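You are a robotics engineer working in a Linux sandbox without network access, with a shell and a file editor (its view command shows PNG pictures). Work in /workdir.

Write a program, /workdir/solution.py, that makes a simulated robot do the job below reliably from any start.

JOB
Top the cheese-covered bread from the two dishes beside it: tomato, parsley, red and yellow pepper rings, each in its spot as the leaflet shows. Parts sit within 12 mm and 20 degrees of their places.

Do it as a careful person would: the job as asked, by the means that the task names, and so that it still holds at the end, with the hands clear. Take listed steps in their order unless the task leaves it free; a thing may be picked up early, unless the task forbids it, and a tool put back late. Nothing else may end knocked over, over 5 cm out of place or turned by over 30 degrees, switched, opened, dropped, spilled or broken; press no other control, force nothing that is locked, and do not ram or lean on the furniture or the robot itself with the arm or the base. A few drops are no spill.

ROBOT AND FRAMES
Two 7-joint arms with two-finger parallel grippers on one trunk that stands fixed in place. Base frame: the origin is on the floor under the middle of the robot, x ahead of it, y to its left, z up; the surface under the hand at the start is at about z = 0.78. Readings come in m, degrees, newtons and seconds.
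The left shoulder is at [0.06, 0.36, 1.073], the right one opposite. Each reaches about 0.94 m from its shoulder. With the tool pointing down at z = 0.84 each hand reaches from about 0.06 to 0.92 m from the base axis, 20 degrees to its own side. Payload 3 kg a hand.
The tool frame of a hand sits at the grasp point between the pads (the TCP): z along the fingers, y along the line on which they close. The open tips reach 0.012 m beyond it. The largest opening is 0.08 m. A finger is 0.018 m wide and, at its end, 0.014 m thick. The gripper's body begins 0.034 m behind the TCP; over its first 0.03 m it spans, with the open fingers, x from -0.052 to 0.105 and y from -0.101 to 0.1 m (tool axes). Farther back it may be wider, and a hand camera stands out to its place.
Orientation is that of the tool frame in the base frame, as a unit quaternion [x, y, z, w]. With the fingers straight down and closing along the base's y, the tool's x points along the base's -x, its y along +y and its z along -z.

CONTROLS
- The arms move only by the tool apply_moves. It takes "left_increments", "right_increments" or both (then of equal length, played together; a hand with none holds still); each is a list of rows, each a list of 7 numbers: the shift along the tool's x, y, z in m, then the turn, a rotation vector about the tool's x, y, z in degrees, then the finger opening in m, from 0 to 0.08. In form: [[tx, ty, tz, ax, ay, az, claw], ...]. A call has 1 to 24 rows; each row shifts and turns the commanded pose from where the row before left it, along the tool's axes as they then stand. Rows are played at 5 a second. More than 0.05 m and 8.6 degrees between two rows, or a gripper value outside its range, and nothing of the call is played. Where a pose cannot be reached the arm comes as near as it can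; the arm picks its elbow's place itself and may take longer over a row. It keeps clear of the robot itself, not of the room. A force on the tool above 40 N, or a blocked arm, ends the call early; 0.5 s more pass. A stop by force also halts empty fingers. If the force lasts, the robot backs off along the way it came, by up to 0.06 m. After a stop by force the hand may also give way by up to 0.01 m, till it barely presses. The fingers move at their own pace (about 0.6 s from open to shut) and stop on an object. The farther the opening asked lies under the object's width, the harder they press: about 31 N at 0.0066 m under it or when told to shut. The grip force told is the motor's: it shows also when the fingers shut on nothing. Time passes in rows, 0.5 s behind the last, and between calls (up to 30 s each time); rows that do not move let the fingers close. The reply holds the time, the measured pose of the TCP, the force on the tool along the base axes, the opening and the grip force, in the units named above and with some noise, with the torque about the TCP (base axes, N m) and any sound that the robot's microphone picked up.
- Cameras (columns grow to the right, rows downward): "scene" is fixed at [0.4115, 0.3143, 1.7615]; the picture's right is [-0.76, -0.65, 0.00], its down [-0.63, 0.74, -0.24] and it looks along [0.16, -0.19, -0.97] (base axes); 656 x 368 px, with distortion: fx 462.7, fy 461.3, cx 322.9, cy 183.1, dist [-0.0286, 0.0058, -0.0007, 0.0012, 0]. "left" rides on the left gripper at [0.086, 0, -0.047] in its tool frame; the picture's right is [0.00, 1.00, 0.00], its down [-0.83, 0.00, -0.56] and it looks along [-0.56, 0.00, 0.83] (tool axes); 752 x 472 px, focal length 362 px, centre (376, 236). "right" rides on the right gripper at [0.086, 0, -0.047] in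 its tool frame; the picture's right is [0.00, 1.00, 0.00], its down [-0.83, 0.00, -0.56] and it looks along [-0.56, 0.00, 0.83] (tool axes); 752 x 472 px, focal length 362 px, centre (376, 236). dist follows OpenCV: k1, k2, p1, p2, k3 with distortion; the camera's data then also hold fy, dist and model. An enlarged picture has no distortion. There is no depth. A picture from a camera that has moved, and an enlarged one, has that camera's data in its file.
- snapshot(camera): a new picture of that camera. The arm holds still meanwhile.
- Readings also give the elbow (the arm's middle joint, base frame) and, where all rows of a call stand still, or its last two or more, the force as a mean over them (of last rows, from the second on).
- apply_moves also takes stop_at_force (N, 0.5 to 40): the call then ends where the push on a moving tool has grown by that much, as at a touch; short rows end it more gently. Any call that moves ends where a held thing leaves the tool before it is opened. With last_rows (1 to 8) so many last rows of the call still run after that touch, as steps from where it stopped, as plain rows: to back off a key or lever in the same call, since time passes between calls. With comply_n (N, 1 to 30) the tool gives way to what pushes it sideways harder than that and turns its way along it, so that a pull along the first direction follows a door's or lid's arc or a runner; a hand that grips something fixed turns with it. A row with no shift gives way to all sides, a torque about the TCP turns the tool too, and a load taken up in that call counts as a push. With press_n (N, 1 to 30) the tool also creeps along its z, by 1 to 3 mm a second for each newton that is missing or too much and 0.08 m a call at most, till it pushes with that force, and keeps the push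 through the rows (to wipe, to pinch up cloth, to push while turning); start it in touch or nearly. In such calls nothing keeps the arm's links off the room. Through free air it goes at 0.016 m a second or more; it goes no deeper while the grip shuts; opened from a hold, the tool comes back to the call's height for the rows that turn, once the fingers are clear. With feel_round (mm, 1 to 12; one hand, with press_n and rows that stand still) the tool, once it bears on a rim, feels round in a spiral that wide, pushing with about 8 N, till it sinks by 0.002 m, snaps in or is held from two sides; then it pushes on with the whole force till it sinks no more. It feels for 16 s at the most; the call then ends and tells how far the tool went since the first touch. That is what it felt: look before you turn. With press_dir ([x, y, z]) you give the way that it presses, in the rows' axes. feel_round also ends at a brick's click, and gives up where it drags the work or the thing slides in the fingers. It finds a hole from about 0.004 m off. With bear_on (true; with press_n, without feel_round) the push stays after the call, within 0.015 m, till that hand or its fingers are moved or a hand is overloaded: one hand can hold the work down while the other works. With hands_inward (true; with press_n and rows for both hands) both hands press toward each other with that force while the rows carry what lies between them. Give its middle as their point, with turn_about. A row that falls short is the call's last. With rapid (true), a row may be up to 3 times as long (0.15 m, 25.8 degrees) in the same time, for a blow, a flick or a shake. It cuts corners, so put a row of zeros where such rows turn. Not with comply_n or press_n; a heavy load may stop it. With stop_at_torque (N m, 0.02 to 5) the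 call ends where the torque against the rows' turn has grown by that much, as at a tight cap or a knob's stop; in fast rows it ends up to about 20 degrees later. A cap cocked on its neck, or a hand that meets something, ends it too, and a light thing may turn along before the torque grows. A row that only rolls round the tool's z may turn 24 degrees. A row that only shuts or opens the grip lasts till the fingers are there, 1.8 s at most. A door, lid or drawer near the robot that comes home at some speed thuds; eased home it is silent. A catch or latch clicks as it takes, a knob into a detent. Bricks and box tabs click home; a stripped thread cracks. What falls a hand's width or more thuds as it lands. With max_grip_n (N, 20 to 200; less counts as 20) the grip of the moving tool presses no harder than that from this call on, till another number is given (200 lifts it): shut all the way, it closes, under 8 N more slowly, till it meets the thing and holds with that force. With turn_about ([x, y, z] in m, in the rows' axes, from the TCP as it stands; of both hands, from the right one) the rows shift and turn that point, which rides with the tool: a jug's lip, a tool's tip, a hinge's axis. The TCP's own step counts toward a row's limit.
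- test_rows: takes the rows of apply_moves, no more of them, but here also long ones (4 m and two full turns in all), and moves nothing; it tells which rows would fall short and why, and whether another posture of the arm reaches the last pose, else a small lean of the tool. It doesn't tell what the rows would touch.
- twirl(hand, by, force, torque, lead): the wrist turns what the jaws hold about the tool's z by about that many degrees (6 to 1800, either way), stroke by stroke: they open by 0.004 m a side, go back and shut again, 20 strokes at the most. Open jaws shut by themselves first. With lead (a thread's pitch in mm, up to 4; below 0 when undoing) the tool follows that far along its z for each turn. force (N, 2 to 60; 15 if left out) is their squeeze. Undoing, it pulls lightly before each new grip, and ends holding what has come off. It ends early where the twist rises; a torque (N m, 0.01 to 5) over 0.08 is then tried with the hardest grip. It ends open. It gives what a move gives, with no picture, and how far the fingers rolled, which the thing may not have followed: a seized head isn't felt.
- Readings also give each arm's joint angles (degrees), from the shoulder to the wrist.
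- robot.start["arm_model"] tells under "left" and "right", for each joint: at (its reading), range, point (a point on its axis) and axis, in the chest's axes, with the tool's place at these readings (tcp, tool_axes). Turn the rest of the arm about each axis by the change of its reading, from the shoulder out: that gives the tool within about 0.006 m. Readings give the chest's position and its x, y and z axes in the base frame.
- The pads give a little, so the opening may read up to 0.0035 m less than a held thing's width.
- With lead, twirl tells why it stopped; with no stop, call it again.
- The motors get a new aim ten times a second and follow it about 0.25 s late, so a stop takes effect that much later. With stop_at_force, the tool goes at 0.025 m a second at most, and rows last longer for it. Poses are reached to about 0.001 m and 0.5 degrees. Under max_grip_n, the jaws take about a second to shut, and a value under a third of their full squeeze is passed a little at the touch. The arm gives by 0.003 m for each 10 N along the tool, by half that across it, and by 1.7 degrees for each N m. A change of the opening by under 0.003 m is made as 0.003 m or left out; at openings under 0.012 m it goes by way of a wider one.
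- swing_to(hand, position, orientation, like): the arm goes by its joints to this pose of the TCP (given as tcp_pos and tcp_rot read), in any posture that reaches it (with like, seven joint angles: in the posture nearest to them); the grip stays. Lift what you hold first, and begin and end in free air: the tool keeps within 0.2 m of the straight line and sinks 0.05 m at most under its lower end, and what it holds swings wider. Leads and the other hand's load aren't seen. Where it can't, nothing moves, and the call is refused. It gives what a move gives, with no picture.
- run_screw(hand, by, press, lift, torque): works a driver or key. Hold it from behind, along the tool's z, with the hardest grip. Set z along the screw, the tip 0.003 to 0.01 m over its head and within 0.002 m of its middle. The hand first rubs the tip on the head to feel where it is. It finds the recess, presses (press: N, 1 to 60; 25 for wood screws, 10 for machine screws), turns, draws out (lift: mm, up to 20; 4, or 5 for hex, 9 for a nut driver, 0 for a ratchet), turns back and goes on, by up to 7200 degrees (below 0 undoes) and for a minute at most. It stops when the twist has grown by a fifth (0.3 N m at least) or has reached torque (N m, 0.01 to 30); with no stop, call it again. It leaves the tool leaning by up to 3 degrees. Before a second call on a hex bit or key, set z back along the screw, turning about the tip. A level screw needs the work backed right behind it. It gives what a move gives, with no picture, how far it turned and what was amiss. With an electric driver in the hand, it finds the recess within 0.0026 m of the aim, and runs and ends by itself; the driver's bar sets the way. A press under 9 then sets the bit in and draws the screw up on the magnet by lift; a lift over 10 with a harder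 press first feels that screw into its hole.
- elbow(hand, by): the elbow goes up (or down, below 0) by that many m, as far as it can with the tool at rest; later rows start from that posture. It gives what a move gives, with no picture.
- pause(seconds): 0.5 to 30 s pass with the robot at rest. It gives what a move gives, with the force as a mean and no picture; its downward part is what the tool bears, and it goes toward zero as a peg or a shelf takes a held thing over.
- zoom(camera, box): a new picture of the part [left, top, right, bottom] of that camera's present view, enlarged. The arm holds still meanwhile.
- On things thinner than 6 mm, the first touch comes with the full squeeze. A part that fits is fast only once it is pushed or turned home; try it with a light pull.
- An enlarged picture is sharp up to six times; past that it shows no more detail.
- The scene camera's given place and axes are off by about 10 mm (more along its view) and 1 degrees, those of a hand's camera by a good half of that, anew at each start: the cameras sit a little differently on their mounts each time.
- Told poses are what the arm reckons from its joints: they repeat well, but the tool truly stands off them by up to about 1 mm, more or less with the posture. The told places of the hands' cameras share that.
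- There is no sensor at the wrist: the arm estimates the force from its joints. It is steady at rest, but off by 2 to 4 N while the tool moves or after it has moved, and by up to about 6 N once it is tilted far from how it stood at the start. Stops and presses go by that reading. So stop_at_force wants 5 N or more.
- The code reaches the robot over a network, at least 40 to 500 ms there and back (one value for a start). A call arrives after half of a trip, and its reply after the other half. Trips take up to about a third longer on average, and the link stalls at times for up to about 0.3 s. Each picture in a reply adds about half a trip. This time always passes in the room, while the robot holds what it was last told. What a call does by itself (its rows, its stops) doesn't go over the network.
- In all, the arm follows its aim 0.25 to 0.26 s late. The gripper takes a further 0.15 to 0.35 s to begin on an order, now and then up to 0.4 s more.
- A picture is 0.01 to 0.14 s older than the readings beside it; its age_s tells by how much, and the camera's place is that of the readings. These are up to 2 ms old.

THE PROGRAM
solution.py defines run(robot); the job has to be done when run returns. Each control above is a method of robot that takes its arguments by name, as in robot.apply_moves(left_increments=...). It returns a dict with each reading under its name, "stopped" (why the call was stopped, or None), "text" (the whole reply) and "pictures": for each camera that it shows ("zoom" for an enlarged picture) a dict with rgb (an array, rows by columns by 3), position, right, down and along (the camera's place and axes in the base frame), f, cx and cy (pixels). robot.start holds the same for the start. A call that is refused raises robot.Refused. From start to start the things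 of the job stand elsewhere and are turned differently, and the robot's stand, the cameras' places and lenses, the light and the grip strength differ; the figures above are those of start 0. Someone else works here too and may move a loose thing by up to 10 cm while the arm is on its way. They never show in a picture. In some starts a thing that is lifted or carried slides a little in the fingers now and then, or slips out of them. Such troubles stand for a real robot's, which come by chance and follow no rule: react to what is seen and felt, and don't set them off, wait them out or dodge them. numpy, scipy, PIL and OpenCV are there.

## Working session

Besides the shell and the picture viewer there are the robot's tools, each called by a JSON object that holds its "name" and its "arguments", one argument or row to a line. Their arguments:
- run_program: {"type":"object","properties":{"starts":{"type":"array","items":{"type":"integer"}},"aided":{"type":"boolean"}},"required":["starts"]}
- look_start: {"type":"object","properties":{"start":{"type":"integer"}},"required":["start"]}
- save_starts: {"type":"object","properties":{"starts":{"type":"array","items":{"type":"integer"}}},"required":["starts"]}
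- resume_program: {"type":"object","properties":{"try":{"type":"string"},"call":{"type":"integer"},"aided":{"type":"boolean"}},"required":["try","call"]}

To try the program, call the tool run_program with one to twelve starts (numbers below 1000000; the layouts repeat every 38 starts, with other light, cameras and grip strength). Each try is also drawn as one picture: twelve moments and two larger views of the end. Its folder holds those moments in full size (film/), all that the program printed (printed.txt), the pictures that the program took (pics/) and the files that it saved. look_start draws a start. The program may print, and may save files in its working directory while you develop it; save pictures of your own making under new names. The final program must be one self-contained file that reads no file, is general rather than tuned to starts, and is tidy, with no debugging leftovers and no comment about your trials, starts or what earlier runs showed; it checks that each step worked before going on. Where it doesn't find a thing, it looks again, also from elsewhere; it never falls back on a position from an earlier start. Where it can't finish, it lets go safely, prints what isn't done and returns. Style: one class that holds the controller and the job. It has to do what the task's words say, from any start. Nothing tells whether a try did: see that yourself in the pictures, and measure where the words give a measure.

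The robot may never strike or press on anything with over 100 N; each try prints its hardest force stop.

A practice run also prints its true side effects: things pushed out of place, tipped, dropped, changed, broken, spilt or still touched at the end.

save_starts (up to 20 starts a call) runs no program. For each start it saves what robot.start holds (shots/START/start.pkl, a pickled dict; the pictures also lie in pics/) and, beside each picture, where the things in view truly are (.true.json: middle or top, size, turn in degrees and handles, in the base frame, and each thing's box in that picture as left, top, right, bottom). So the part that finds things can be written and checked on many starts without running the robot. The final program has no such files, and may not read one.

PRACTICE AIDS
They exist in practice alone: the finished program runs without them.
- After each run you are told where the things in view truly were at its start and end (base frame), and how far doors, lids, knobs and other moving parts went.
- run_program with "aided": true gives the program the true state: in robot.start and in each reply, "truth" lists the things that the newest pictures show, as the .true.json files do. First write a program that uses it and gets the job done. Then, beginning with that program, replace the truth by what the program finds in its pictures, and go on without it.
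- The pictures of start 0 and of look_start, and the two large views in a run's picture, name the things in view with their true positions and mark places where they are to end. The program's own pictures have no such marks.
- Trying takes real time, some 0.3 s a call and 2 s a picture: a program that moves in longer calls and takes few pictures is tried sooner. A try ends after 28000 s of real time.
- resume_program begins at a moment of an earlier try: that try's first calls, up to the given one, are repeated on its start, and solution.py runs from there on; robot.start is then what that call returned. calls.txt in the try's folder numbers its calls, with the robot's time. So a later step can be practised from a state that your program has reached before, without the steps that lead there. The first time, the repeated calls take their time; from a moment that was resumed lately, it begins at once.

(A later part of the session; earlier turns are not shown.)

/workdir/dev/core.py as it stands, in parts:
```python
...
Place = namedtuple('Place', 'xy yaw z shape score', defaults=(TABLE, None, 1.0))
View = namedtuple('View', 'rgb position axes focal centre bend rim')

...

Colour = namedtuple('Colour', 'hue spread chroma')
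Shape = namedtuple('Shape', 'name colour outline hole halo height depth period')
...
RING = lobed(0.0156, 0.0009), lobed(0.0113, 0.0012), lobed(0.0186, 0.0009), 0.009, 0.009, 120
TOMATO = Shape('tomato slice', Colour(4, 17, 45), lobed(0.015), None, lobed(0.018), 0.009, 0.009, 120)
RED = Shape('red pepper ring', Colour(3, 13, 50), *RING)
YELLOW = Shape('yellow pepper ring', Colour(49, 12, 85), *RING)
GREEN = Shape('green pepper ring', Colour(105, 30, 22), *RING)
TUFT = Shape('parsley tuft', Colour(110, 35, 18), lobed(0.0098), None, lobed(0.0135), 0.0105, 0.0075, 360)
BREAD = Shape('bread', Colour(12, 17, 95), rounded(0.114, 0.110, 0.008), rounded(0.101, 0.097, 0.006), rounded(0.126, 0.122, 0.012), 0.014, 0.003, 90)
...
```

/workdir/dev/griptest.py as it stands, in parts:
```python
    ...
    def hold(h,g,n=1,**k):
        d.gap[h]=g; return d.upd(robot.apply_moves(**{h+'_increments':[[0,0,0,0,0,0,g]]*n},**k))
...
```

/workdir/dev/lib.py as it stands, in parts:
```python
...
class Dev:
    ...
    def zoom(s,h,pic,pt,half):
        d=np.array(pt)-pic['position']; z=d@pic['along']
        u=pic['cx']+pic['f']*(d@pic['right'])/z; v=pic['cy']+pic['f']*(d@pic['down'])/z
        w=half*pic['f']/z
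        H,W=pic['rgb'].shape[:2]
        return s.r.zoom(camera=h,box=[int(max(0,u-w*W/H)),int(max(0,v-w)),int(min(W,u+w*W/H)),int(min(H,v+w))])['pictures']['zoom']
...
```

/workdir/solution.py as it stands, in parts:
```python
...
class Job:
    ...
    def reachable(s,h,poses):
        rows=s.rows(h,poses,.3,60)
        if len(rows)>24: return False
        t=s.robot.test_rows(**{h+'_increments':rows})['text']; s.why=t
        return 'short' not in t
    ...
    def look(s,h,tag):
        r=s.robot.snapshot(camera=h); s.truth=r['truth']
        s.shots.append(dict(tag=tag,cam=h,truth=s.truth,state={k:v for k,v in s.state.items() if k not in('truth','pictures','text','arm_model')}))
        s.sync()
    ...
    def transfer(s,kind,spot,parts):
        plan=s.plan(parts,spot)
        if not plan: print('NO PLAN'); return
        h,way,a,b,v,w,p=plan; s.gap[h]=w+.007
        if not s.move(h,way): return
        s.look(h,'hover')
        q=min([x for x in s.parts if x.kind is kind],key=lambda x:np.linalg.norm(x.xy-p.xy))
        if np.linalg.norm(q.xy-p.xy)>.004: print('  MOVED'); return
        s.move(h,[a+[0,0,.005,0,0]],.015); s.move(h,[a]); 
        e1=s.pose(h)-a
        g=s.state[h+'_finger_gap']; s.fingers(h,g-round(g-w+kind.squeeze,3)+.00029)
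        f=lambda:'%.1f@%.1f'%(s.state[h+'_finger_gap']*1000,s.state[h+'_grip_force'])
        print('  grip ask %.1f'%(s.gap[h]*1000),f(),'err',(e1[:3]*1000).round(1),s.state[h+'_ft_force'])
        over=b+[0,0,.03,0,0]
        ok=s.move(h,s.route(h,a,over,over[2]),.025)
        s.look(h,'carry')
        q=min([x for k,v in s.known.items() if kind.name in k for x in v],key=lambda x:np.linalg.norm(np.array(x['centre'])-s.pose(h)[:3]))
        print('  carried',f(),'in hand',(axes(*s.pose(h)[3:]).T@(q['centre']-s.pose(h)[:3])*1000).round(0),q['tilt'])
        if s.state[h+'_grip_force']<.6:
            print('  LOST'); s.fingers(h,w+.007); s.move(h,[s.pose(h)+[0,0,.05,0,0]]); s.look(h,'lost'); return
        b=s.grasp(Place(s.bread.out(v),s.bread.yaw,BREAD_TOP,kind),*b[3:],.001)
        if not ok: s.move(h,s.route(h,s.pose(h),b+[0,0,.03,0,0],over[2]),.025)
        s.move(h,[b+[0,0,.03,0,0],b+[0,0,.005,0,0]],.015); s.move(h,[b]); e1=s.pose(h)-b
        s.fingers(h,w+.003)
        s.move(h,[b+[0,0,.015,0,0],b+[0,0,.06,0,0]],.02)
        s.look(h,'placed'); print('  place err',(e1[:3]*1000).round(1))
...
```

```bash
cd /workdir && cat > dev/main.py <<'E'
"""Tops the cheese-covered bread with tomato, pepper rings and parsley as the leaflet shows.

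Lengths are in metres and angles in degrees. A pose of the hand is an array
[x, y, z, azimuth, lean]: the hand camera looks towards the azimuth, and the
lean tips the fingers back from it.
"""
from collections import Counter, namedtuple

import cv2
import numpy as np
from scipy.optimize import least_squares
from scipy.spatial.transform import Rotation

# Heights of the surfaces, and of the hand on its ways.
TABLE, DISH_FLOOR, BOARD_TOP, CHEESE_TEXTURE, BREAD_TOP = 0.780, 0.784, 0.796, 0.812, 0.814
LEAFLET_TOP, CLEAR_HEIGHT, PARK_HEIGHT = 1.045, 0.87, 1.15
HOVER, CARRY = 0.06, 0.024

# The robot: shoulders in the base frame, camera and hull in the tool frame.
SIDE = {'left': 1, 'right': -1}
SHOULDER = {hand: np.array([0.06, 0.36 * side, 1.073]) for hand, side in SIDE.items()}
CAMERA = np.array([0.086, 0, -0.047])
SIGHT_LINE = np.array([-0.42, 0, 0.907])
FINGERS_IN_VIEW = 0.32
FINGER = np.array([[x, y] for x in np.linspace(-0.009, 0.009, 5) for y in (0, 0.007, 0.014)])
HULL = np.array([[x, y * side, z] for side in (1, -1) for x, y, z in (
    (0, 0.054, 0.012), (0.035, 0.101, -0.034), (-0.035, 0.101, -0.034), (-0.052, 0.05, -0.034),
    (0.105, 0.035, -0.034), (0.035, 0.105, -0.1), (-0.035, 0.105, -0.1), (0.06, 0.06, -0.25),
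    (-0.06, 0.06, -0.25))])
LEANS = (0, 12, 20, 26)

View = namedtuple('View', 'rgb position axes focal centre bend fingers')
Colour = namedtuple('Colour', 'hue spread chroma')
Grip = namedtuple('Grip', 'width opening least_force tip_height')
Shape = namedtuple('Shape', 'name colour outline hole halo height depth period grip', defaults=(None,))
Place = namedtuple('Place', 'shape xy yaw z score', defaults=(TABLE, 1.0))
Hold = namedtuple('Hold', 'cost place pose')


def wrap(angle, period=360):
    return (angle + period / 2) % period - period / 2


def heading(angle):
    return np.stack([np.cos(np.radians(angle)), np.sin(np.radians(angle))], -1)


def bearing(vector):
    return np.degrees(np.arctan2(vector[1], vector[0]))


def spin(angle):
    c, s = heading(angle)
    return np.array([[c, -s], [s, c]])


def length(vectors):
    return np.linalg.norm(vectors, axis=-1)


def to_base(place, points):
    return place.xy + np.asarray(points) @ spin(place.yaw).T


def to_local(place, points):
    return (np.asarray(points) - place.xy) @ spin(place.yaw)


def outside(place, points):
    """How far the points lie outside a rectangular thing; below zero inside it."""
    return (abs(to_local(place, points)) - place.shape.outline.max(0)).max(-1)


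def tool_axes(pose):
    (c, s), (k, n) = heading(pose[3]), heading(pose[4])
    return np.array([[-c * k, -s, -c * n], [-s * k, c, -s * n], [n, 0, -k]])


def raised(pose, by):
    return pose + [0, 0, by, 0, 0]


def lobed(radius, lobe=0.0):
    angles = np.arange(0, 360, 5)
    return heading(angles) * (radius + lobe * heading(3 * angles)[:, :1])


def rounded(width, depth, corner):
    arc = heading(np.arange(2.5, 360, 5))
    return np.sign(arc) * (np.array([width, depth]) / 2 - corner) + corner * arc


# A shape has its colour (None: white) inside the outline, and lacks it in the hole and the halo.
# The outline stands at the given height, reaches down by the depth and repeats with the period.
RING = lobed(0.0156, 0.0009), lobed(0.0113, 0.0012), lobed(0.0186, 0.0009), 0.009, 0.009, 120
RING_GRIP = Grip(0.032, 0.0307, 0.7, 0.002)
RED = Shape('red pepper ring', Colour(3, 13, 50), *RING, RING_GRIP)
YELLOW = Shape('yellow pepper ring', Colour(49, 12, 85), *RING, RING_GRIP)
GREEN = Shape('green pepper ring', Colour(105, 30, 22), *RING, RING_GRIP)
TOMATO = Shape('tomato slice', Colour(4, 17, 45), lobed(0.0152), None, lobed(0.018), 0.009, 0.008, 120,
               Grip(0.031, 0.0281, 0.7, 0.002))
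TUFT = Shape('parsley tuft', Colour(110, 35, 18), lobed(0.0102), None, lobed(0.0135), 0.0105, 0.0075, 1,
             Grip(0.022, 0.0205, 1.5, 0.0035))
BREAD = Shape('bread', Colour(12, 17, 95), rounded(0.114, 0.11, 0.008), rounded(0.101, 0.097, 0.006),
              rounded(0.126, 0.122, 0.012), 0.014, 0.003, 90)
CHEESE = Shape('cheese', Colour(55, 14, 30), rounded(0.1, 0.096, 0.006), None,
               rounded(0.16, 0.156, 0.02), 0.016, 0, 90)
BOARD = Shape('board', Colour(33, 11, 55), rounded(0.218, 0.188, 0.02), None,
              rounded(0.238, 0.208, 0.03), 0.016, 0, 180)
DISH = Shape('dish', None, rounded(0.179, 0.189, 0.016), None, rounded(0.198, 0.208, 0.026), 0.011, 0, 180)
LEAFLET = Shape('leaflet', None, rounded(0.42, 0.008, 0) + [0, 0.008], None,
                rounded(0.46, 0.016, 0) + [0, 0.004], 0, 0, 360)

# The leaflet's steps in their order, with the spots in the bread's frame (y towards the leaflet).
RECIPE = ((TOMATO, (0, 0)),
          (RED, (-0.033, 0.033)), (RED, (0.033, -0.033)),
          (YELLOW, (0.033, 0.033)), (YELLOW, (-0.033, -0.033)),
          (TUFT, (0, 0.0395)), (TUFT, (0, -0.0395)), (TUFT, (-0.04, 0)), (TUFT, (0.04, 0)))
DISH_SPOTS = ((-0.25, 0), (0.225, 0))


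def white_of(rgb):
    """The colour cast of a picture, from its bright and nearly grey pixels."""
    pixels = rgb[::4, ::4].reshape(-1, 3).astype(float)
    pixels = pixels[(pixels.min(1) > 90) & (pixels.max(1) < 252)]
    ratios, white = np.log(pixels / pixels[:, 1:2]), np.zeros(3)
    for window in (0.2, 0.12, 0.08, 0.05):
        near = ratios[abs(ratios - white).max(1) < window]
        if len(near):
            white = np.median(near, 0)
    return np.exp(white)


def remount(view, error):
    """The view of a camera that sits off its given place by a shift and a rotation vector."""
    return view._replace(position=view.position + view.axes @ error[:3],
                         axes=view.axes @ Rotation.from_rotvec(error[3:]).as_matrix())


def slopes(view, xy, z):
    """Directions (right and down per unit along the view) in which points appear."""
    local = (xy - view.position[:2]) @ view.axes[:2] + (z - view.position[2]) * view.axes[2]
    return np.clip(local[..., :2] / np.maximum(local[..., 2:], 1e-6), -2, 2)


def ground(view, slope, z):
    """Where those directions meet the height z."""
    rays = slope @ view.axes[:, :2].T + view.axes[:, 2]
    return view.position[:2] + rays[..., :2] * (z - view.position[2]) / rays[..., 2:]


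def grid(half, cell):
    steps = np.arange(-half, half + 1) * cell
    return np.stack(np.meshgrid(steps, steps), -1)


def top_view(view, xy, z, half, cell):
    """The plane at height z round xy as seen from straight above, and which of it is in view."""
    slope = slopes(view, xy + grid(half, cell), z)
    pixels = view.centre + view.focal * slope * (1 + view.bend * (slope ** 2).sum(-1, keepdims=True))
    seen = ((pixels >= 0) & (pixels <= np.subtract(view.rgb.shape[1::-1], 1))).all(-1)
    image = cv2.remap(view.rgb, pixels.astype(np.float32), None, cv2.INTER_LINEAR)
    return cv2.GaussianBlur(image, (0, 0), 0.7), seen & (slope[..., 1] < view.fingers)


def tints(image, seen, colour):
    """Maps of +1 where the colour is, -1 where it is not and 0 out of view: a strict and a lax one."""
    hue, saturation, value = cv2.split(cv2.cvtColor(image, cv2.COLOR_RGB2HSV))
    for level in (1.0, 0.5):
        if colour is None:
            fit = np.minimum((0.17 - saturation) / 0.05, (value - 60 - 70 * level) / 20)
        else:
            fit = np.minimum((colour.spread - abs(wrap(hue - colour.hue))) / 3,
                             (saturation * value / (colour.chroma * level) - 1) * 4)
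        yield np.clip(fit, -1, 1) * seen


def stencil(shape, yaw, eye, cell):
    """Weights that score the silhouette of a shape, as seen from eye, against its surroundings."""
    shrink = eye[2] / (eye[2] + np.linspace(0, shape.depth, 5))
    half = int((length(shape.halo).max() + length(eye[:2]) * (1 - shrink[-1])) / cell) + 3

    def layers(outline):
        drawn = np.zeros((len(shrink), 2 * half + 1, 2 * half + 1), np.uint8)
        for layer, scale in zip(drawn, shrink):
            corners = (eye[:2] + (outline @ spin(yaw).T - eye[:2]) * scale) / cell + half
            cv2.fillPoly(layer, [np.round(corners * 16).astype(np.int32)], 1, shift=4)
        return drawn

    body = layers(shape.outline).any(0)
    if shape.hole is not None:
        body &= ~layers(shape.hole).all(0)
    around = layers(shape.halo).any(0) & ~body
    return cv2.GaussianBlur((body / body.sum() - around / around.sum()).astype(np.float32) / 2, (0, 0), 1.2)


def matches(view, shape, xy, z, search, cell, yaws, count=1):
    """The best places, with scores up to 1, for a shape that stands at height z near xy."""
    stencils = [stencil(shape, yaw, view.position - [*xy, z + shape.height], cell) for yaw in yaws]
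    steps = int(search / cell)
    maps = list(tints(*top_view(view, xy, z + shape.height, len(stencils[0]) // 2 + steps, cell), shape.colour))
    scores = np.array([np.max([cv2.matchTemplate(m, s, cv2.TM_CCORR) for m in maps], 0) for s in stencils])
    best, found = scores.max(0), []
    for _ in range(count):
        _, score, _, (column, row) = cv2.minMaxLoc(best)
        yaw = yaws[scores[:, row, column].argmax()]
        found.append(Place(shape, xy + (np.array([column, row]) - steps) * cell, yaw, z, score))
        cv2.circle(best, (column, row), int(1.5 * shape.outline.max() / cell), -1, -1)
    return found


def measure(view, part, search):
    """The exact place of a part. A ring's lobes tell its turn, and so do the tomato's seeds."""
    yaws = np.arange(0, 120, 4) if part.shape.hole is not None else [part.yaw]
    part = matches(view, part.shape, part.xy, part.z, search, 0.0004, yaws)[0]
    if part.shape is TOMATO:
        image, _ = top_view(view, part.xy, part.z + TOMATO.height, 40, 0.0003)
        spots = grid(40, 0.0003) @ [1, 1j]
        seeds = (image[..., 1] - image[..., 2]) * np.exp(3j * np.angle(spots))
        part = part._replace(yaw=np.angle(seeds[abs(abs(spots) - 0.0088) < 0.002].mean(), deg=True) / 3)
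    return part


def mount_error(views, xy):
    """The camera's true seat: the one that puts the cheese at the same place in all views."""
    marks, pairs = [], []
    for view in views:
        image, seen = top_view(view, xy, CHEESE_TEXTURE, 110, 0.0005)
        grey = cv2.normalize(image[..., 1], None, 0, 255, cv2.NORM_MINMAX, cv2.CV_8U)
        points, looks = cv2.SIFT_create(contrastThreshold=0.02).detectAndCompute(grey, seen.astype(np.uint8))
        if len(points) < 20:
            raise RuntimeError('the cheese is not in view')
        marks.append((view, xy + (cv2.KeyPoint_convert(points) - 110) * 0.0005, looks))
    for (first, p, p_looks), (second, q, q_looks) in zip(marks, marks[1:] + marks[:1]):
        found = [a for a, b in cv2.BFMatcher().knnMatch(p_looks, q_looks, k=2) if a.distance < 0.8 * b.distance]
        if len(found) < 10:
            raise RuntimeError('the views of the cheese do not match')
        p, q = p[[m.queryIdx for m in found]], q[[m.trainIdx for m in found]]
        good = length(p - q - np.median(p - q, 0)) < 0.004
        pairs.append([(first, slopes(first, p[good], CHEESE_TEXTURE)),
                      (second, slopes(second, q[good], CHEESE_TEXTURE))])

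    def gaps(error):
        return [np.subtract(*(ground(remount(view, error), slope, CHEESE_TEXTURE) for view, slope in pair))
                for pair in pairs]

    usual = np.array([0.005] * 3 + [0.01] * 3)
    error = least_squares(lambda e: np.append(np.vstack(gaps(e)), e / usual * 0.001), np.zeros(6),
                          loss='soft_l1', f_scale=0.0005, x_scale=usual).x
    if not all(len(gap) > 7 and np.median(length(gap)) < 0.001 for gap in gaps(error)):
        raise RuntimeError('the views of the cheese do not agree')
    return error


class PizzaJob:
    """The controller and the job. One hand works while the other is parked.

    A step that fails raises RuntimeError with the hand empty; the job then looks afresh and goes on.
    """

    def __init__(self, robot):
        self.robot = robot
        self.readings = robot.start
        self.hand, self.opening, self.free_gaps = 'right', 0.08, []
        self.whites, self.mounts = {}, {}
        self.bread = self.board = self.leaflet = None
        self.dishes, self.parts = [], []
        self.viewpoint = 0

    # Moving the hand

    def reading(self, name):
        return self.readings[f'{self.hand}_{name}']

    def azimuth(self, xy, angle):
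        """The angle as the wrist has to take it, within its range, when the hand is at xy."""
        middle = bearing(xy - SHOULDER[self.hand][:2]) - 45 * SIDE[self.hand]
        return middle + wrap(angle - middle)

    def pose(self):
        position, axes = np.array(self.reading('tcp_pos')), Rotation.from_quat(self.reading('tcp_rot')).as_matrix()
        return np.array([*position, self.azimuth(position[:2], bearing(axes[:, 1]) - 90),
                         np.degrees(np.arcsin(axes[2, 0]))])

    def rows(self, poses, step, turn):
        """Increments that lead straight from pose to pose."""
        start, rows = self.pose(), []
        position, axes = start[:3], Rotation.from_quat(self.reading('tcp_rot')).as_matrix()
        for end in poses:
            count = int(max(length((end - start)[:3]) / step, length((end - start)[3:]) / turn)) + 1
            for pose in np.linspace(start, end, count + 1)[1:]:
                rotation = Rotation.from_matrix(axes.T @ tool_axes(pose)).as_rotvec(degrees=True)
                rows.append(np.r_[(pose[:3] - position) @ axes, rotation, self.opening].tolist())
                position, axes = pose[:3], tool_axes(pose)
            start = end
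        return rows

    def play(self, rows, **options):
        """Plays the rows and tells whether all of them ran. Meeting something is a failure."""
        for first in range(0, len(rows), 24):
            self.readings = self.robot.apply_moves(**{f'{self.hand}_increments': rows[first:first + 24]}, **options)
            stopped = self.readings['stopped']
            if stopped and 'left the tool' not in stopped:
                raise RuntimeError(stopped)
            if stopped:
                return False
        self.free_gaps.append(self.reading('finger_gap'))
        return True

    def move(self, poses, step=0.04, within=0.006, **options):
        """Moves through the poses and makes sure that the hand has reached the last one."""
        for _ in range(5):
            ended = self.play(self.rows(poses, step, 7) + [[0] * 6 + [self.opening]], **options)
            miss, poses = self.pose() - poses[-1], poses[-1:]
            if length(miss[:3]) < within and abs(miss[3:]).max() < 2:
                return
            if ended and length(miss[:3]) > 0.02:
                break
        raise RuntimeError('the hand did not get where it was sent')

    def set_fingers(self, opening):
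        self.opening = float(opening)
        self.play([[0] * 6 + [self.opening]])

    def strain(self, pose):
        """A cost for a pose that is near the ends of the arm's reach or the wrist's range."""
        along = tool_axes(pose)[:, 2]
        wrist = pose[:3] - 0.207 * along - SHOULDER[self.hand]
        stretch = np.hypot(wrist @ along, length(np.cross(wrist, along)) - 0.088)
        twist = (pose[3] - bearing(pose[:3] - SHOULDER[self.hand])) * SIDE[self.hand]
        if not 0.18 < stretch < 0.712 or abs(twist + 45) > 152:
            return np.inf
        return max(0, stretch - 0.685) * 120 + max(0, 0.26 - stretch) * 40 + max(0, abs(twist) - 60) / 50

    def leaflet_gap(self, pose):
        """How far the hand stays from the leaning leaflet, or above it while its place is unknown."""
        hull = pose[:3] + HULL @ tool_axes(pose).T
        gap = hull[:, 2] - LEAFLET_TOP
        if self.leaflet:
            x, y = to_local(self.leaflet, hull[:, :2]).T
            gap = np.max([gap, abs(x) - 0.24, 0.45 * (hull[:, 2] - TABLE) - 0.89 * y], 0)
        return gap.min()

    def route(self, goal, onward=()):
        """A way to the goal, up and round the shoulder, from which the onward poses are in reach."""
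        shoulder = SHOULDER[self.hand][:2]

        def polar(pose, floor, reach):
            angle = bearing(pose[:2] - shoulder)
            return np.array([min(length(pose[:2] - shoulder), reach), angle, max(pose[2], floor), *pose[3:]])

        for floor, reach in ((CLEAR_HEIGHT, 1.0), (CLEAR_HEIGHT, 0.6), (0.95, 0.6), (1.12, 0.55)):
            swing = np.linspace(polar(self.pose(), floor, reach), polar(goal, floor, reach), 4)
            swing[1:3, 0] = np.maximum(swing[1:3, 0], 0.33)
            way = [np.r_[shoulder + radius * heading(angle), rest] for radius, angle, *rest in
                   (polar(self.pose(), CLEAR_HEIGHT, 1), *swing, polar(goal, CLEAR_HEIGHT, 1))] + [goal]
            way = [b for a, b in zip([self.pose()] + way, way) if abs(b - a).max() > 1e-4] or [goal]
            gaps = [self.leaflet_gap(pose) for a, b in zip(way, way[1:]) for pose in np.linspace(a, b, 5)]
            if min(gaps, default=1) > 0.01:
                rows = self.rows(way + list(onward), 0.4, 90)
                if 'short' not in self.robot.test_rows(**{f'{self.hand}_increments': rows})['text']:
                    return way
        return None

    def park(self):
        angle = 70 * SIDE[self.hand]
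        way = self.route(np.r_[SHOULDER[self.hand][:2] + 0.4 * heading(angle), PARK_HEIGHT, angle, 0])
        if not way:
            raise RuntimeError(f'the {self.hand} hand has no way out')
        self.move(way, within=0.02)

    def change_hands(self):
        """Parks the working hand and lets the other one work from now on."""
        self.park()
        self.hand, self.opening = 'left' if self.hand == 'right' else 'right', 0.08

    # Looking

    def look(self, camera=None, box=None):
        """A view by the working hand's camera, or another; enlarged if a box is given."""
        camera = camera or self.hand
        reply = self.robot.zoom(camera=camera, box=box) if box else self.robot.snapshot(camera=camera)
        picture = reply['pictures']['zoom' if box else camera]
        if camera not in self.whites:
            self.whites[camera] = white_of(picture['rgb'])
        view = View((picture['rgb'] / self.whites[camera]).astype(np.float32), np.array(picture['position']),
                    np.array([picture[axis] for axis in ('right', 'down', 'along')]).T,
                    np.array([picture['f'], picture.get('fy', picture['f'])]),
                    np.array([picture['cx'], picture['cy']]), picture.get('dist', [0])[0],
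                    FINGERS_IN_VIEW if camera in SIDE else np.inf)
        return remount(view, self.mounts.get(camera, np.zeros(6)))

    def close_up(self, view, place):
        """An enlargement of the part of the present view that shows this thing."""
        pixels = view.centre + view.focal * slopes(view, to_base(place, place.shape.halo), place.z)
        size = np.array(view.rgb.shape[1::-1])
        half = size * min(0.5, (np.ptp(pixels, axis=0) / size).max() / 2)
        middle = np.clip((pixels.min(0) + pixels.max(0)) / 2, half, size - half)
        return self.look(box=np.r_[middle - half, middle + half].astype(int).tolist())

    def look_down(self, xy, height, turn=0):
        """Takes the hand's camera to that height over xy, as squarely above it as the arm allows."""
        self.opening = 0.08
        for aside in (0, 25, -25, 50, -50):
            for lean in (10, 20, 0, -15, -30):
                angle = bearing(xy - SHOULDER[self.hand][:2]) + turn + aside + self.viewpoint
                pose = np.array([0, 0, 0, self.azimuth(xy, angle), lean], float)
                sight = tool_axes(pose) @ SIGHT_LINE
                pose[:3] = np.r_[xy, BOARD_TOP] + sight * height / sight[2] - tool_axes(pose) @ CAMERA
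                way = self.strain(pose) < 4 and self.leaflet_gap(pose) > 0.025 and self.route(pose)
                if way:
                    self.move(way, within=0.02)
                    return self.look()
        raise RuntimeError('there is no way to look at the table')

    def bread_guesses(self):
        """Likely places of the bread: its last one, then by the scene camera, then by the hand's."""
        if self.bread:
            yield self.bread.xy
        for angle in (None, -40, 0, -75):
            if angle is None:
                view = self.look('scene')
            else:
                view = self.look_down(SHOULDER[self.hand][:2] + 0.5 * heading(angle * SIDE[self.hand]), 0.42)
            patches = matches(view, CHEESE, np.array([0.5, 0]), BOARD_TOP, 0.65, 0.003, np.arange(0, 90, 10), 4)
            scored = [(patch.score + matches(view, BREAD, patch.xy, BOARD_TOP, 0.015, 0.0015,
                                             np.arange(0, 90, 5))[0].score, patch.xy) for patch in patches]
            yield from (xy for score, xy in sorted(scored, key=lambda s: -s[0])[:2] if score > 0.6)

    def find_leaflet(self, view, bread):
        """The leaflet's foot: a white edge beyond one side of the bread with print behind it."""
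        edges = []
        for yaw in bread.yaw + np.arange(0, 360, 90):
            edge = matches(view, LEAFLET, to_base(bread._replace(yaw=yaw), (0.11, 0.15)), TABLE, 0.13, 0.002,
                           yaw + np.arange(-30, 31, 1.5))[0]
            image, seen = top_view(view, to_base(edge, (0, 0.05)), TABLE, 25, 0.002)
            if edge.score > 0.45 and (np.ptp(image, axis=2) * seen > 50).mean() > 0.05:
                edges.append(edge)
        return max(edges, key=lambda edge: edge.score, default=None)

    def find_bread(self):
        """Finds the bread, its board and the leaflet from high above, and gives that view."""
        for xy in self.bread_guesses():
            view = self.look_down(xy, 0.35)
            bread = matches(view, BREAD, xy, BOARD_TOP, 0.12, 0.002, np.arange(0, 90, 3))[0]
            if bread.score > 0.25 and length(bread.xy - xy) > 0.05:
                view = self.look_down(bread.xy, 0.35)
            leaflet = bread.score > 0.25 and (self.find_leaflet(view, bread) or self.leaflet)
            if leaflet:
                front = (self.bread or leaflet).yaw
                yaws = front + wrap(bread.yaw - front, 90) + np.arange(-4, 4.1, 0.5)
                self.bread, self.leaflet = matches(view, BREAD, bread.xy, BOARD_TOP, 0.012, 0.0007, yaws)[0], leaflet
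                self.board = matches(view, BOARD, self.bread.xy, TABLE, 0.1, 0.002, np.arange(0, 180, 3))[0]
                return view
        raise RuntimeError('the bread and its leaflet are not found')

    def calibrate(self):
        """Measures the seat of the hand's camera. The first view is repeated, to tell a moved bread."""
        views = [self.look_down(self.bread.xy, height, turn * SIDE[self.hand])
                 for height, turn in ((0.28, 0), (0.22, -65), (0.17, 55), (0.28, 0))]
        self.mounts[self.hand] = mount_error(views, self.bread.xy)

    def find_dish(self, xy):
        """Finds the dish near xy, from right above it, and gives it with that view."""
        for turn in (0, 0, 40, -40):
            view = self.look_down(xy, 0.28, turn)
            dish = matches(view, DISH, xy, TABLE, 0.12, 0.002, np.arange(0, 180, 3))[0]
            if dish.score > 0.4 and length(dish.xy - xy) < 0.045:
                return dish, view
            xy = dish.xy if dish.score > 0.2 else xy
        raise RuntimeError('a dish is not found')

    def supports(self):
        """The things that parts may lie on, highest first, each with the height of its floor."""
        return [(self.bread, BREAD_TOP), (self.board, BOARD_TOP)] + [(dish, DISH_FLOOR) for dish in self.dishes]

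    def list_parts(self, sights):
        """Lists the parts that the views show, each view round the thing that it was aimed at."""
        found = []
        for view, aim in sights:
            for shape in (TOMATO, RED, YELLOW, GREEN, TUFT):
                for rough in matches(view, shape, aim.xy, BOARD_TOP, 0.19, 0.001, (0, 40, 80), 6):
                    slope = slopes(view, rough.xy, BOARD_TOP + shape.height)
                    z = next((z for thing, z in self.supports()
                              if outside(thing, ground(view, slope, z + shape.height)) < 0), TABLE)
                    xy = ground(view, slope, z + shape.height)
                    x, y = to_local(self.leaflet, xy)
                    if rough.score > 0.25 and (abs(x) > 0.24 or y < 0):
                        part = measure(view, Place(shape, xy, 0, z), 0.005)
                        blur = length(view.position - [*xy, z]) / view.focal[0]
                        found.append((part.score - 150 * blur - length(xy - view.position[:2]), part))
        self.parts = []
        for _, part in sorted(found, key=lambda f: -f[0]):
            if part.score > 0.45 and all(length(part.xy - other.xy) > 0.016 for other in self.parts):
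                self.parts.append(part)

    def survey(self):
        """Looks afresh at the bread and, unless it is finished, at both dishes."""
        view = self.find_bread()
        if self.hand not in self.mounts:
            self.calibrate()
            view = self.find_bread()
        sights = [(view, self.bread), (self.close_up(view, self.bread), self.bread)]
        self.list_parts(sights)
        if self.missing():
            dishes = []
            for xy in [dish.xy for dish in self.dishes] or to_base(self.bread, DISH_SPOTS):
                dish, view = self.find_dish(xy)
                dishes.append(dish)
                sights += [(view, dish), (self.close_up(view, dish), dish)]
            self.dishes = dishes
            self.list_parts(sights)

    # Planning

    def seated(self, shape, spot):
        """The part that lies in this spot as the leaflet shows, if there is one."""
        for part in self.parts:
            if (part.shape is shape and length(to_local(self.bread, part.xy) - spot) < 0.009
                    and abs(wrap(part.yaw - self.bread.yaw, shape.period)) < 14):
                return part
        return None

    def missing(self):
        return [step for step, (shape, spot) in enumerate(RECIPE) if not self.seated(shape, spot)]

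    def grasp_pose(self, place, angle, lean):
        """The pose with the pads round a part and the finger tips just over what it lies on."""
        c, s = heading(lean)
        height = place.shape.grip.tip_height + 0.012 * c + 0.009 * s
        xy = place.xy + heading(angle) * (height - place.shape.height / 2) * s / c
        return np.array([*xy, place.z + height, self.azimuth(xy, angle), lean])

    def crowding(self, place, angle, opening, others):
        """A cost for a part and the fingers beside it coming close to other parts, rims and edges."""
        grip = place.shape.grip
        fingers = FINGER + [0, opening / 2]
        fingers = to_base(place._replace(yaw=angle), np.vstack([fingers, -fingers]))
        room = min((min(length(fingers - other.xy).min(), length(place.xy - other.xy) - grip.width / 2)
                    - other.shape.grip.width / 2 for other in others), default=1)
        cost = max(0, 0.004 - room) * 1500 if room > -0.001 else np.inf
        for thing, floor in self.supports():
            if floor == place.z == DISH_FLOOR and outside(thing, place.xy) < 0:
                cost += max(0, outside(thing, fingers).max() + 0.012 - grip.tip_height) * 700
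            elif floor >= place.z and outside(thing, place.xy) > 0:
                cost += max(0, 0.003 - outside(thing, fingers).min()) * 1500
        return cost

    def holds(self, places, opening, others):
        """The ways to have the fingers round a part at the first of the places, or else at another."""
        for angle in places[0].yaw + np.arange(0, 180, 7.5):
            costs = [self.crowding(place, angle, opening, others) + length(place.xy - places[0].xy) * 400
                     for place in places]
            place = places[np.argmin(costs)]
            for pose in (self.grasp_pose(place, angle + flip, lean) for flip in (0, 180) for lean in LEANS):
                gap = self.leaflet_gap(pose)
                cost = min(costs) + self.strain(pose) + pose[4] / 16 + max(0, 0.02 - gap) * 150
                if gap > 0.003 and np.isfinite(cost):
                    yield Hold(cost, place, pose)

    def carry_way(self, take, put):
        """The poses over the two ends of a carry, just high enough to clear the toppings."""
        lift = BREAD_TOP + CARRY
        return [raised(hold.pose, lift - hold.place.z) for hold in (take, put)]

    def plan(self, shape, spot):
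        """Chooses a free part and how to hold it, so that it arrives turned as on the leaflet."""
        done = [self.seated(*step) for step in RECIPE]
        free = [part for part in self.parts if part.shape is shape and all(part is not other for other in done)]
        shifts = sorted((shift for shift in grid(3, 0.002).reshape(-1, 2) if length(shift) < 0.0061), key=length)
        goals = [Place(shape, xy, self.bread.yaw, BREAD_TOP) for xy in to_base(self.bread, np.add(spot, shifts))]
        options, start = [], self.pose()
        for part in [part for part in free if part.z == BREAD_TOP] or free:
            others = [other for other in self.parts if other is not part]
            puts = list(self.holds(goals, shape.grip.width + 0.003, others))
            for take in self.holds([part], shape.grip.width + 0.007, others):
                cost = take.cost + abs(take.pose[3] - start[3]) / 360 + 20 * max(0, 0.65 - part.score)
                for put in puts:
                    turn = put.pose[3] - take.pose[3]
                    if put.pose[4] == take.pose[4] and abs(wrap(part.yaw + turn - self.bread.yaw, shape.period)) < 1:
                        options.append((cost + put.cost + abs(turn) / 90, take, put))
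        if not options:
            raise RuntimeError(f'no {shape.name} can be brought to its spot')
        costs = np.array([cost for cost, _, _ in options])
        angles = np.array([(take.pose[3], put.pose[3]) for _, take, put in options])
        for _ in range(16):
            best = costs.argmin()
            _, take, put = options[best]
            way = self.route(raised(take.pose, HOVER), [take.pose, *self.carry_way(take, put), put.pose])
            if way:
                return way, take, put
            costs += 1.5 * (abs(angles - angles[best]) < 25).sum(1) ** 2
        raise RuntimeError(f'the {shape.name} is out of reach')

    # Handling

    def lower(self, pose):
        """Comes down on a pose, the last part slowly and ready to stop at a touch."""
        self.move([raised(pose, 0.014)], step=0.015, within=0.002)
        self.move([pose], step=0.003, within=0.0012, stop_at_force=8)

    def rise(self):
        pose = self.pose()
        self.move([raised(pose, 0.015), raised(pose, HOVER)], step=0.015)

    def pinch(self, grip):
        """Closes on a part a millimetre at a time, until it is just held.

        The jaws stop on millimetre steps and squeeze hard when asked for less than the
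        step they are on, so each opening is asked a little above one of these steps.
        """
        for opening in grip.opening - 0.001 * np.arange(5):
            phase = np.angle(np.exp(2000j * np.pi * np.array(self.free_gaps)).sum()) / (2000 * np.pi)
            self.set_fingers(phase + round(opening - phase, 3) + 0.00029)
            if self.reading('grip_force') > grip.least_force:
                return
            self.free_gaps = []
            self.set_fingers(grip.width + 0.007)
        raise RuntimeError('the fingers found nothing to hold')

    def check_load(self, view, put):
        """Checks that the part is still held. Gives the pose that sets it down as it now sits."""
        pose, shape = self.pose(), put.place.shape
        due = put.place._replace(xy=put.place.xy + (pose - put.pose)[:2], z=BREAD_TOP + (pose - put.pose)[2])
        seen = measure(view._replace(fingers=np.inf), due, 0.012)
        if seen.score < 0.5 and self.reading('grip_force') < 0.4:
            return None
        shift = seen.xy - due.xy
        if seen.score < 0.5 or length(shift) < 0.003:
            return raised(put.pose, 0.001)
        slant = (view.position[:2] - due.xy) / (view.position[2] - due.z - shape.height)
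        sunk = np.clip(shift @ slant / (slant @ slant), 0, 0.007)
        return put.pose + np.r_[sunk * slant - shift, 0.001 + sunk, 0, 0]

    def check_bread(self, view):
        yaws = self.bread.yaw + np.arange(-12, 13, 2)
        bread = matches(view, BREAD, self.bread.xy, BOARD_TOP, 0.02, 0.001, yaws)[0]
        if bread.score < 0.12 or length(bread.xy - self.bread.xy) > 0.004 or abs(bread.yaw - self.bread.yaw) > 5:
            raise RuntimeError('the bread is not where it was')

    def deliver(self, take, put):
        """Carries the held part to its spot, or back to where it lay if it cannot go there."""
        over_take, over_put = self.carry_way(take, put)
        try:
            self.move([over_take], step=0.015)
            self.move([over_put], step=0.025)
            view = self.look()
            pose = self.check_load(view, put)
            if pose is not None:
                self.check_bread(view)
                self.lower(pose)
        except RuntimeError:
            self.move([np.r_[self.pose()[:2], over_put[2], self.pose()[3:]]], step=0.015)
            self.move([over_take], step=0.025)
            self.lower(raised(take.pose, 0.001))
            raise
        if pose is None:
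            raise RuntimeError(f'the {put.place.shape.name} has slipped out')

    def lay(self, shape, spot, slack):
        """Brings one part to its spot and checks how it lies there.

        The slack says how far a close look at the part may differ from the survey.
        """
        way, take, put = self.plan(shape, spot)
        self.opening, self.free_gaps = shape.grip.width + 0.012, []
        self.move(way)
        part = measure(self.look(), take.place, 0.02)
        turn = wrap(part.yaw - take.place.yaw, shape.period)
        if part.score < 0.45 or length(part.xy - take.place.xy) > 0.005 * slack or abs(turn) > 12 * slack:
            raise RuntimeError(f'the {shape.name} is not where it was')
        self.parts = [other for other in self.parts if other is not take.place]
        take = Hold(take.cost, part, self.grasp_pose(part, take.pose[3] + turn, take.pose[4]))
        self.opening = shape.grip.width + 0.007
        try:
            self.lower(take.pose)
            self.pinch(shape.grip)
            self.deliver(take, put)
        finally:
            self.set_fingers(max(self.opening, shape.grip.width + 0.003))
            self.rise()
        part = measure(self.look(), put.place, 0.012)
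        self.parts.append(part)
        if part.score < 0.4 or not self.seated(shape, spot):
            raise RuntimeError(f'the {shape.name} does not lie well')

    # The job

    def make_room(self):
        """Lifts both hands over the leaflet and parks them, which frees the scene camera's view."""
        for hand in ('right', 'left'):
            self.hand = hand
            self.move([raised(self.pose(), PARK_HEIGHT - self.pose()[2])], within=0.02)
            self.park()

    def top_bread(self):
        """Lays what is missing until a fresh look shows it finished, or the tries are used up."""
        failures = Counter()
        for attempt in range(24):
            step = None
            try:
                self.survey()
                steps = [step for step in self.missing() if failures[step] < 6]
                if not steps:
                    return
                for step in steps:
                    self.lay(*RECIPE[step], slack=1 + failures[step])
            except (RuntimeError, self.robot.Refused) as trouble:
                print(f'Looking again: {trouble}')
                failures[step] += 1
                self.viewpoint = (20, -20, 0)[attempt % 3]
                if failures[step] % 3 == 0:
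                    self.change_hands()

    def run(self):
        try:
            self.make_room()
            self.top_bread()
            self.park()
        except (RuntimeError, self.robot.Refused) as trouble:
            print(f'Stopped: {trouble}')
        for step in self.missing():
            shape, spot = RECIPE[step]
            print(f'Not done: the {shape.name} at {spot}')
        if not self.missing():
            print('The bread is topped as the leaflet shows.')


def run(robot):
    PizzaJob(robot).run()
E
cat > dev/debug.py <<'E'


import builtins, pickle, time, traceback
LOG = open('log.txt', 'w')
def log(*a): builtins.print(*a, file=LOG, flush=True)
def print(*a): builtins.print(*a); log('>>', *a)
def fmt(p): return '%s %s y%.0f z%.3f s%.2f' % (p.shape.name[:6], (p.xy * 1000).round(1), p.yaw, p.z, p.score)
np.set_printoptions(precision=3, suppress=True, linewidth=200)
class Spy:
    def __init__(s, r): s.r = r; s.n = 0; s.tests = 0
    def __getattr__(s, k):
        v = getattr(s.r, k)
        if k in ('start', 'Refused'): return v
        def f(**a):
            s.n += 1; o = v(**a)
            if k == 'test_rows':
                s.tests += 1
                if 'short' in o['text']: log('      no:', o['text'][o['text'].find('short'):][:150])
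            if o.get('stopped'): log('      STOP', s.n, o['stopped'])
            return o
        return f
class Debug(PizzaJob):
    def survey(s):
        log('survey call', s.robot.n, 't', s.readings['clock'], s.hand); super().survey()
        for p in [s.bread, s.board, s.leaflet] + s.dishes + s.parts: log('    ', fmt(p), (to_local(s.bread, p.xy) * 1000).round(1), round(wrap(p.yaw - s.bread.yaw, p.shape.period)))
    def calibrate(s):
        super().calibrate(); log('  mount', s.mounts[s.hand][:3] * 1000, np.degrees(s.mounts[s.hand][3:]))
    def look_down(s, xy, height, turn=0):
        v = super().look_down(xy, height, turn); log('   view', s.robot.n, s.pose()); return v
    def plan(s, shape, spot):
        log(shape.name, spot, 'call', s.robot.n, 't', s.readings['clock'])
        w, a, b = super().plan(shape, spot)
        log('   take %.1f' % a.cost, a.pose, 'put %.1f' % b.cost, b.pose, 'shift', ((to_local(s.bread, b.place.xy) - spot) * 1000).round(), 'tests', s.robot.tests, '| was', fmt(a.place)); return w, a, b
    def set_fingers(s, o):
        super().set_fingers(o); log('     ask %.2f gap %.1f F %.1f' % (o * 1000, s.reading('finger_gap') * 1000, s.reading('grip_force')))
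    def lower(s, p):
        super().lower(p); log('     down', ((s.pose() - p)[:3] * 1000).round(1), s.reading('ft_force'))
    def check_load(s, v, put):
        p = super().check_load(v, put); log('     load F %.1f' % s.reading('grip_force'), None if p is None else ((p - put.pose)[:3] * 1000).round(1)); return p
    def lay(s, shape, spot, slack):
        global measure
        m = measure
        def spy(view, part, search):
            r = m(view, part, search); log('     saw', s.robot.n, fmt(r), 'diff', ((r.xy - part.xy) * 1000).round(1), round(wrap(r.yaw - part.yaw, r.shape.period))); return r
        measure = spy
        try: super().lay(shape, spot, slack)
        finally: measure = m
    HOOK
def run(robot):
    j = Debug(Spy(robot))
    try: j.run()
    except Exception: log(traceback.format_exc()); raise
    finally: log('end call', j.robot.n, 't', j.readings['clock'], 'tests', j.robot.tests); pickle.dump((j.mounts, j.whites), open('cams.pkl', 'wb'))
E
cat > dev/build.sh <<'E'
#!/bin/bash
# usage: build.sh [hookfile]
cd /workdir; python - "$1" <<'P'
import sys
hook=open(sys.argv[1]).read().strip() if sys.argv[1] else 'pass'
open('solution.py','w').write(open('dev/main.py').read()+open('dev/debug.py').read().replace('HOOK',hook))
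P
python -m py_compile solution.py
E
chmod +x dev/build.sh
cat > dev/hook_tuft.py <<'E'
    def find_dish(s, xy):
        dish, view = super().find_dish(xy)
        for t in matches(view, TUFT, dish.xy, DISH_FLOOR, 0.08, 0.001, [0], 4):
            if t.score > 0.7: s.close_up(view, t._replace(shape=t.shape._replace(halo=lobed(0.025)))); log('   tuftzoom', s.robot.n, fmt(t))
        return dish, view
E
dev/build.sh dev/hook_tuft.py; python -m pyflakes dev/main.py 2>&1 | head; wc -l dev/main.py
```

```text
python3.13: No module named pyflakes
730 dev/main.py
```

{"name": "run_program", "arguments": {
  "starts": [0,8]
}}

```text
start 0: the program ran to its end; ended at 218 s after 173 calls; force stops 0; side effects: none; picture: runs/021_start0/film.png
truly, at the start (base frame, m): red pepper ring middle [0.736, 0.318, 0.788], turned -104.0 degrees; red pepper ring middle [0.785, 0.249, 0.788], turned 142.0 degrees; yellow pepper ring middle [0.77, 0.2, 0.788], turned 98.0 degrees; yellow pepper ring middle [0.719, 0.272, 0.788], turned -33.0 degrees; curly parsley tuft middle [0.395, -0.031, 0.791], turned -85.0 degrees; curly parsley tuft middle [0.316, -0.104, 0.791], turned -143.0 degrees; curly parsley tuft middle [0.449, -0.084, 0.791], turned -175.0 degrees; curly parsley tuft middle [0.371, -0.155, 0.791], turned 111.0 degrees; cherry tomato slice middle [0.409, -0.117, 0.788], turned -156.0 degrees; pizza leaflet middle [0.674, -0.186, 0.913], turned -134.0 degrees; cheese-covered bread middle [0.549, 0.073, 0.805], turned -135.0 degrees; small pizza board middle [0.549, 0.073, 0.788], turned -135.0 degrees; green pepper ring middle [0.703, 0.22, 0.788], turned -155.0 degrees; square pepper dish middle [0.754, 0.258, 0.785], turned -108.0 degrees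; square garnish dish middle [0.383, -0.094, 0.785], turned -136.0 degrees; green pepper ring middle [0.804, 0.296, 0.788], turned 154.0 degrees
truly, at the end (base frame, m): red pepper ring middle [0.503, 0.073, 0.818], turned -137.0 degrees; red pepper ring middle [0.596, 0.073, 0.818], turned 101.0 degrees; yellow pepper ring middle [0.548, 0.027, 0.818], turned 102.0 degrees; yellow pepper ring middle [0.552, 0.119, 0.818], turned -18.0 degrees; curly parsley tuft middle [0.582, 0.041, 0.821], turned -49.0 degrees; curly parsley tuft middle [0.518, 0.04, 0.821], turned -99.0 degrees; curly parsley tuft middle [0.518, 0.106, 0.821], turned -146.0 degrees; curly parsley tuft middle [0.582, 0.104, 0.821], turned 109.0 degrees; cherry tomato slice middle [0.55, 0.072, 0.818], turned -142.0 degrees
The bread is topped as the leaflet shows.

start 8: the program ran to its end; ended at 234 s after 173 calls; force stops 0; side effects: none; picture: runs/021_start8/film.png
truly, at the start (base frame, m): red pepper ring middle [0.304, 0.699, 0.788], turned -94.0 degrees; red pepper ring middle [0.364, 0.641, 0.788], turned 152.0 degrees; yellow pepper ring middle [0.358, 0.589, 0.788], turned 108.0 degrees; yellow pepper ring middle [0.295, 0.651, 0.788], turned -23.0 degrees; curly parsley tuft middle [0.287, 0.203, 0.791], turned -44.0 degrees; curly parsley tuft middle [0.276, 0.096, 0.791], turned -102.0 degrees; curly parsley tuft middle [0.363, 0.199, 0.791], turned -134.0 degrees; curly parsley tuft middle [0.351, 0.094, 0.791], turned 152.0 degrees; cherry tomato slice middle [0.354, 0.147, 0.788], turned -115.0 degrees; cheese-covered bread middle [0.337, 0.39, 0.805], turned -90.0 degrees; small pizza board middle [0.337, 0.39, 0.788], turned -90.0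 degrees; green pepper ring middle [0.288, 0.597, 0.788], turned -145.0 degrees; pizza leaflet middle [0.59, 0.294, 0.913], turned -91.0 degrees; square pepper dish middle [0.332, 0.644, 0.785], turned -97.0 degrees; green pepper ring middle [0.374, 0.69, 0.788], turned 164.0 degrees; square garnish dish middle [0.319, 0.147, 0.785], turned -95.0 degrees
truly, at the end (base frame, m): red pepper ring middle [0.304, 0.357, 0.818], turned -89.0 degrees; red pepper ring middle [0.37, 0.425, 0.818], turned 150.0 degrees; yellow pepper ring middle [0.305, 0.424, 0.818], turned 30.0 degrees; yellow pepper ring middle [0.371, 0.356, 0.818], turned -93.0 degrees; curly parsley tuft middle [0.339, 0.436, 0.821], turned -35.0 degrees; curly parsley tuft middle [0.383, 0.39, 0.821], turned -102.0 degrees; curly parsley tuft middle [0.337, 0.344, 0.821], turned -75.0 degrees; curly parsley tuft middle [0.291, 0.392, 0.821], turned -140.0 degrees; cherry tomato slice middle [0.338, 0.391, 0.818], turned -93.0 degrees; green pepper ring middle [0.288, 0.597, 0.788], turned -145.0 degrees; square pepper dish middle [0.332, 0.644, 0.785], turned -97.0 degrees; green pepper ring middle [0.374, 0.69, 0.788], turned 164.0 degrees
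The bread is topped as the leaflet shows.
```

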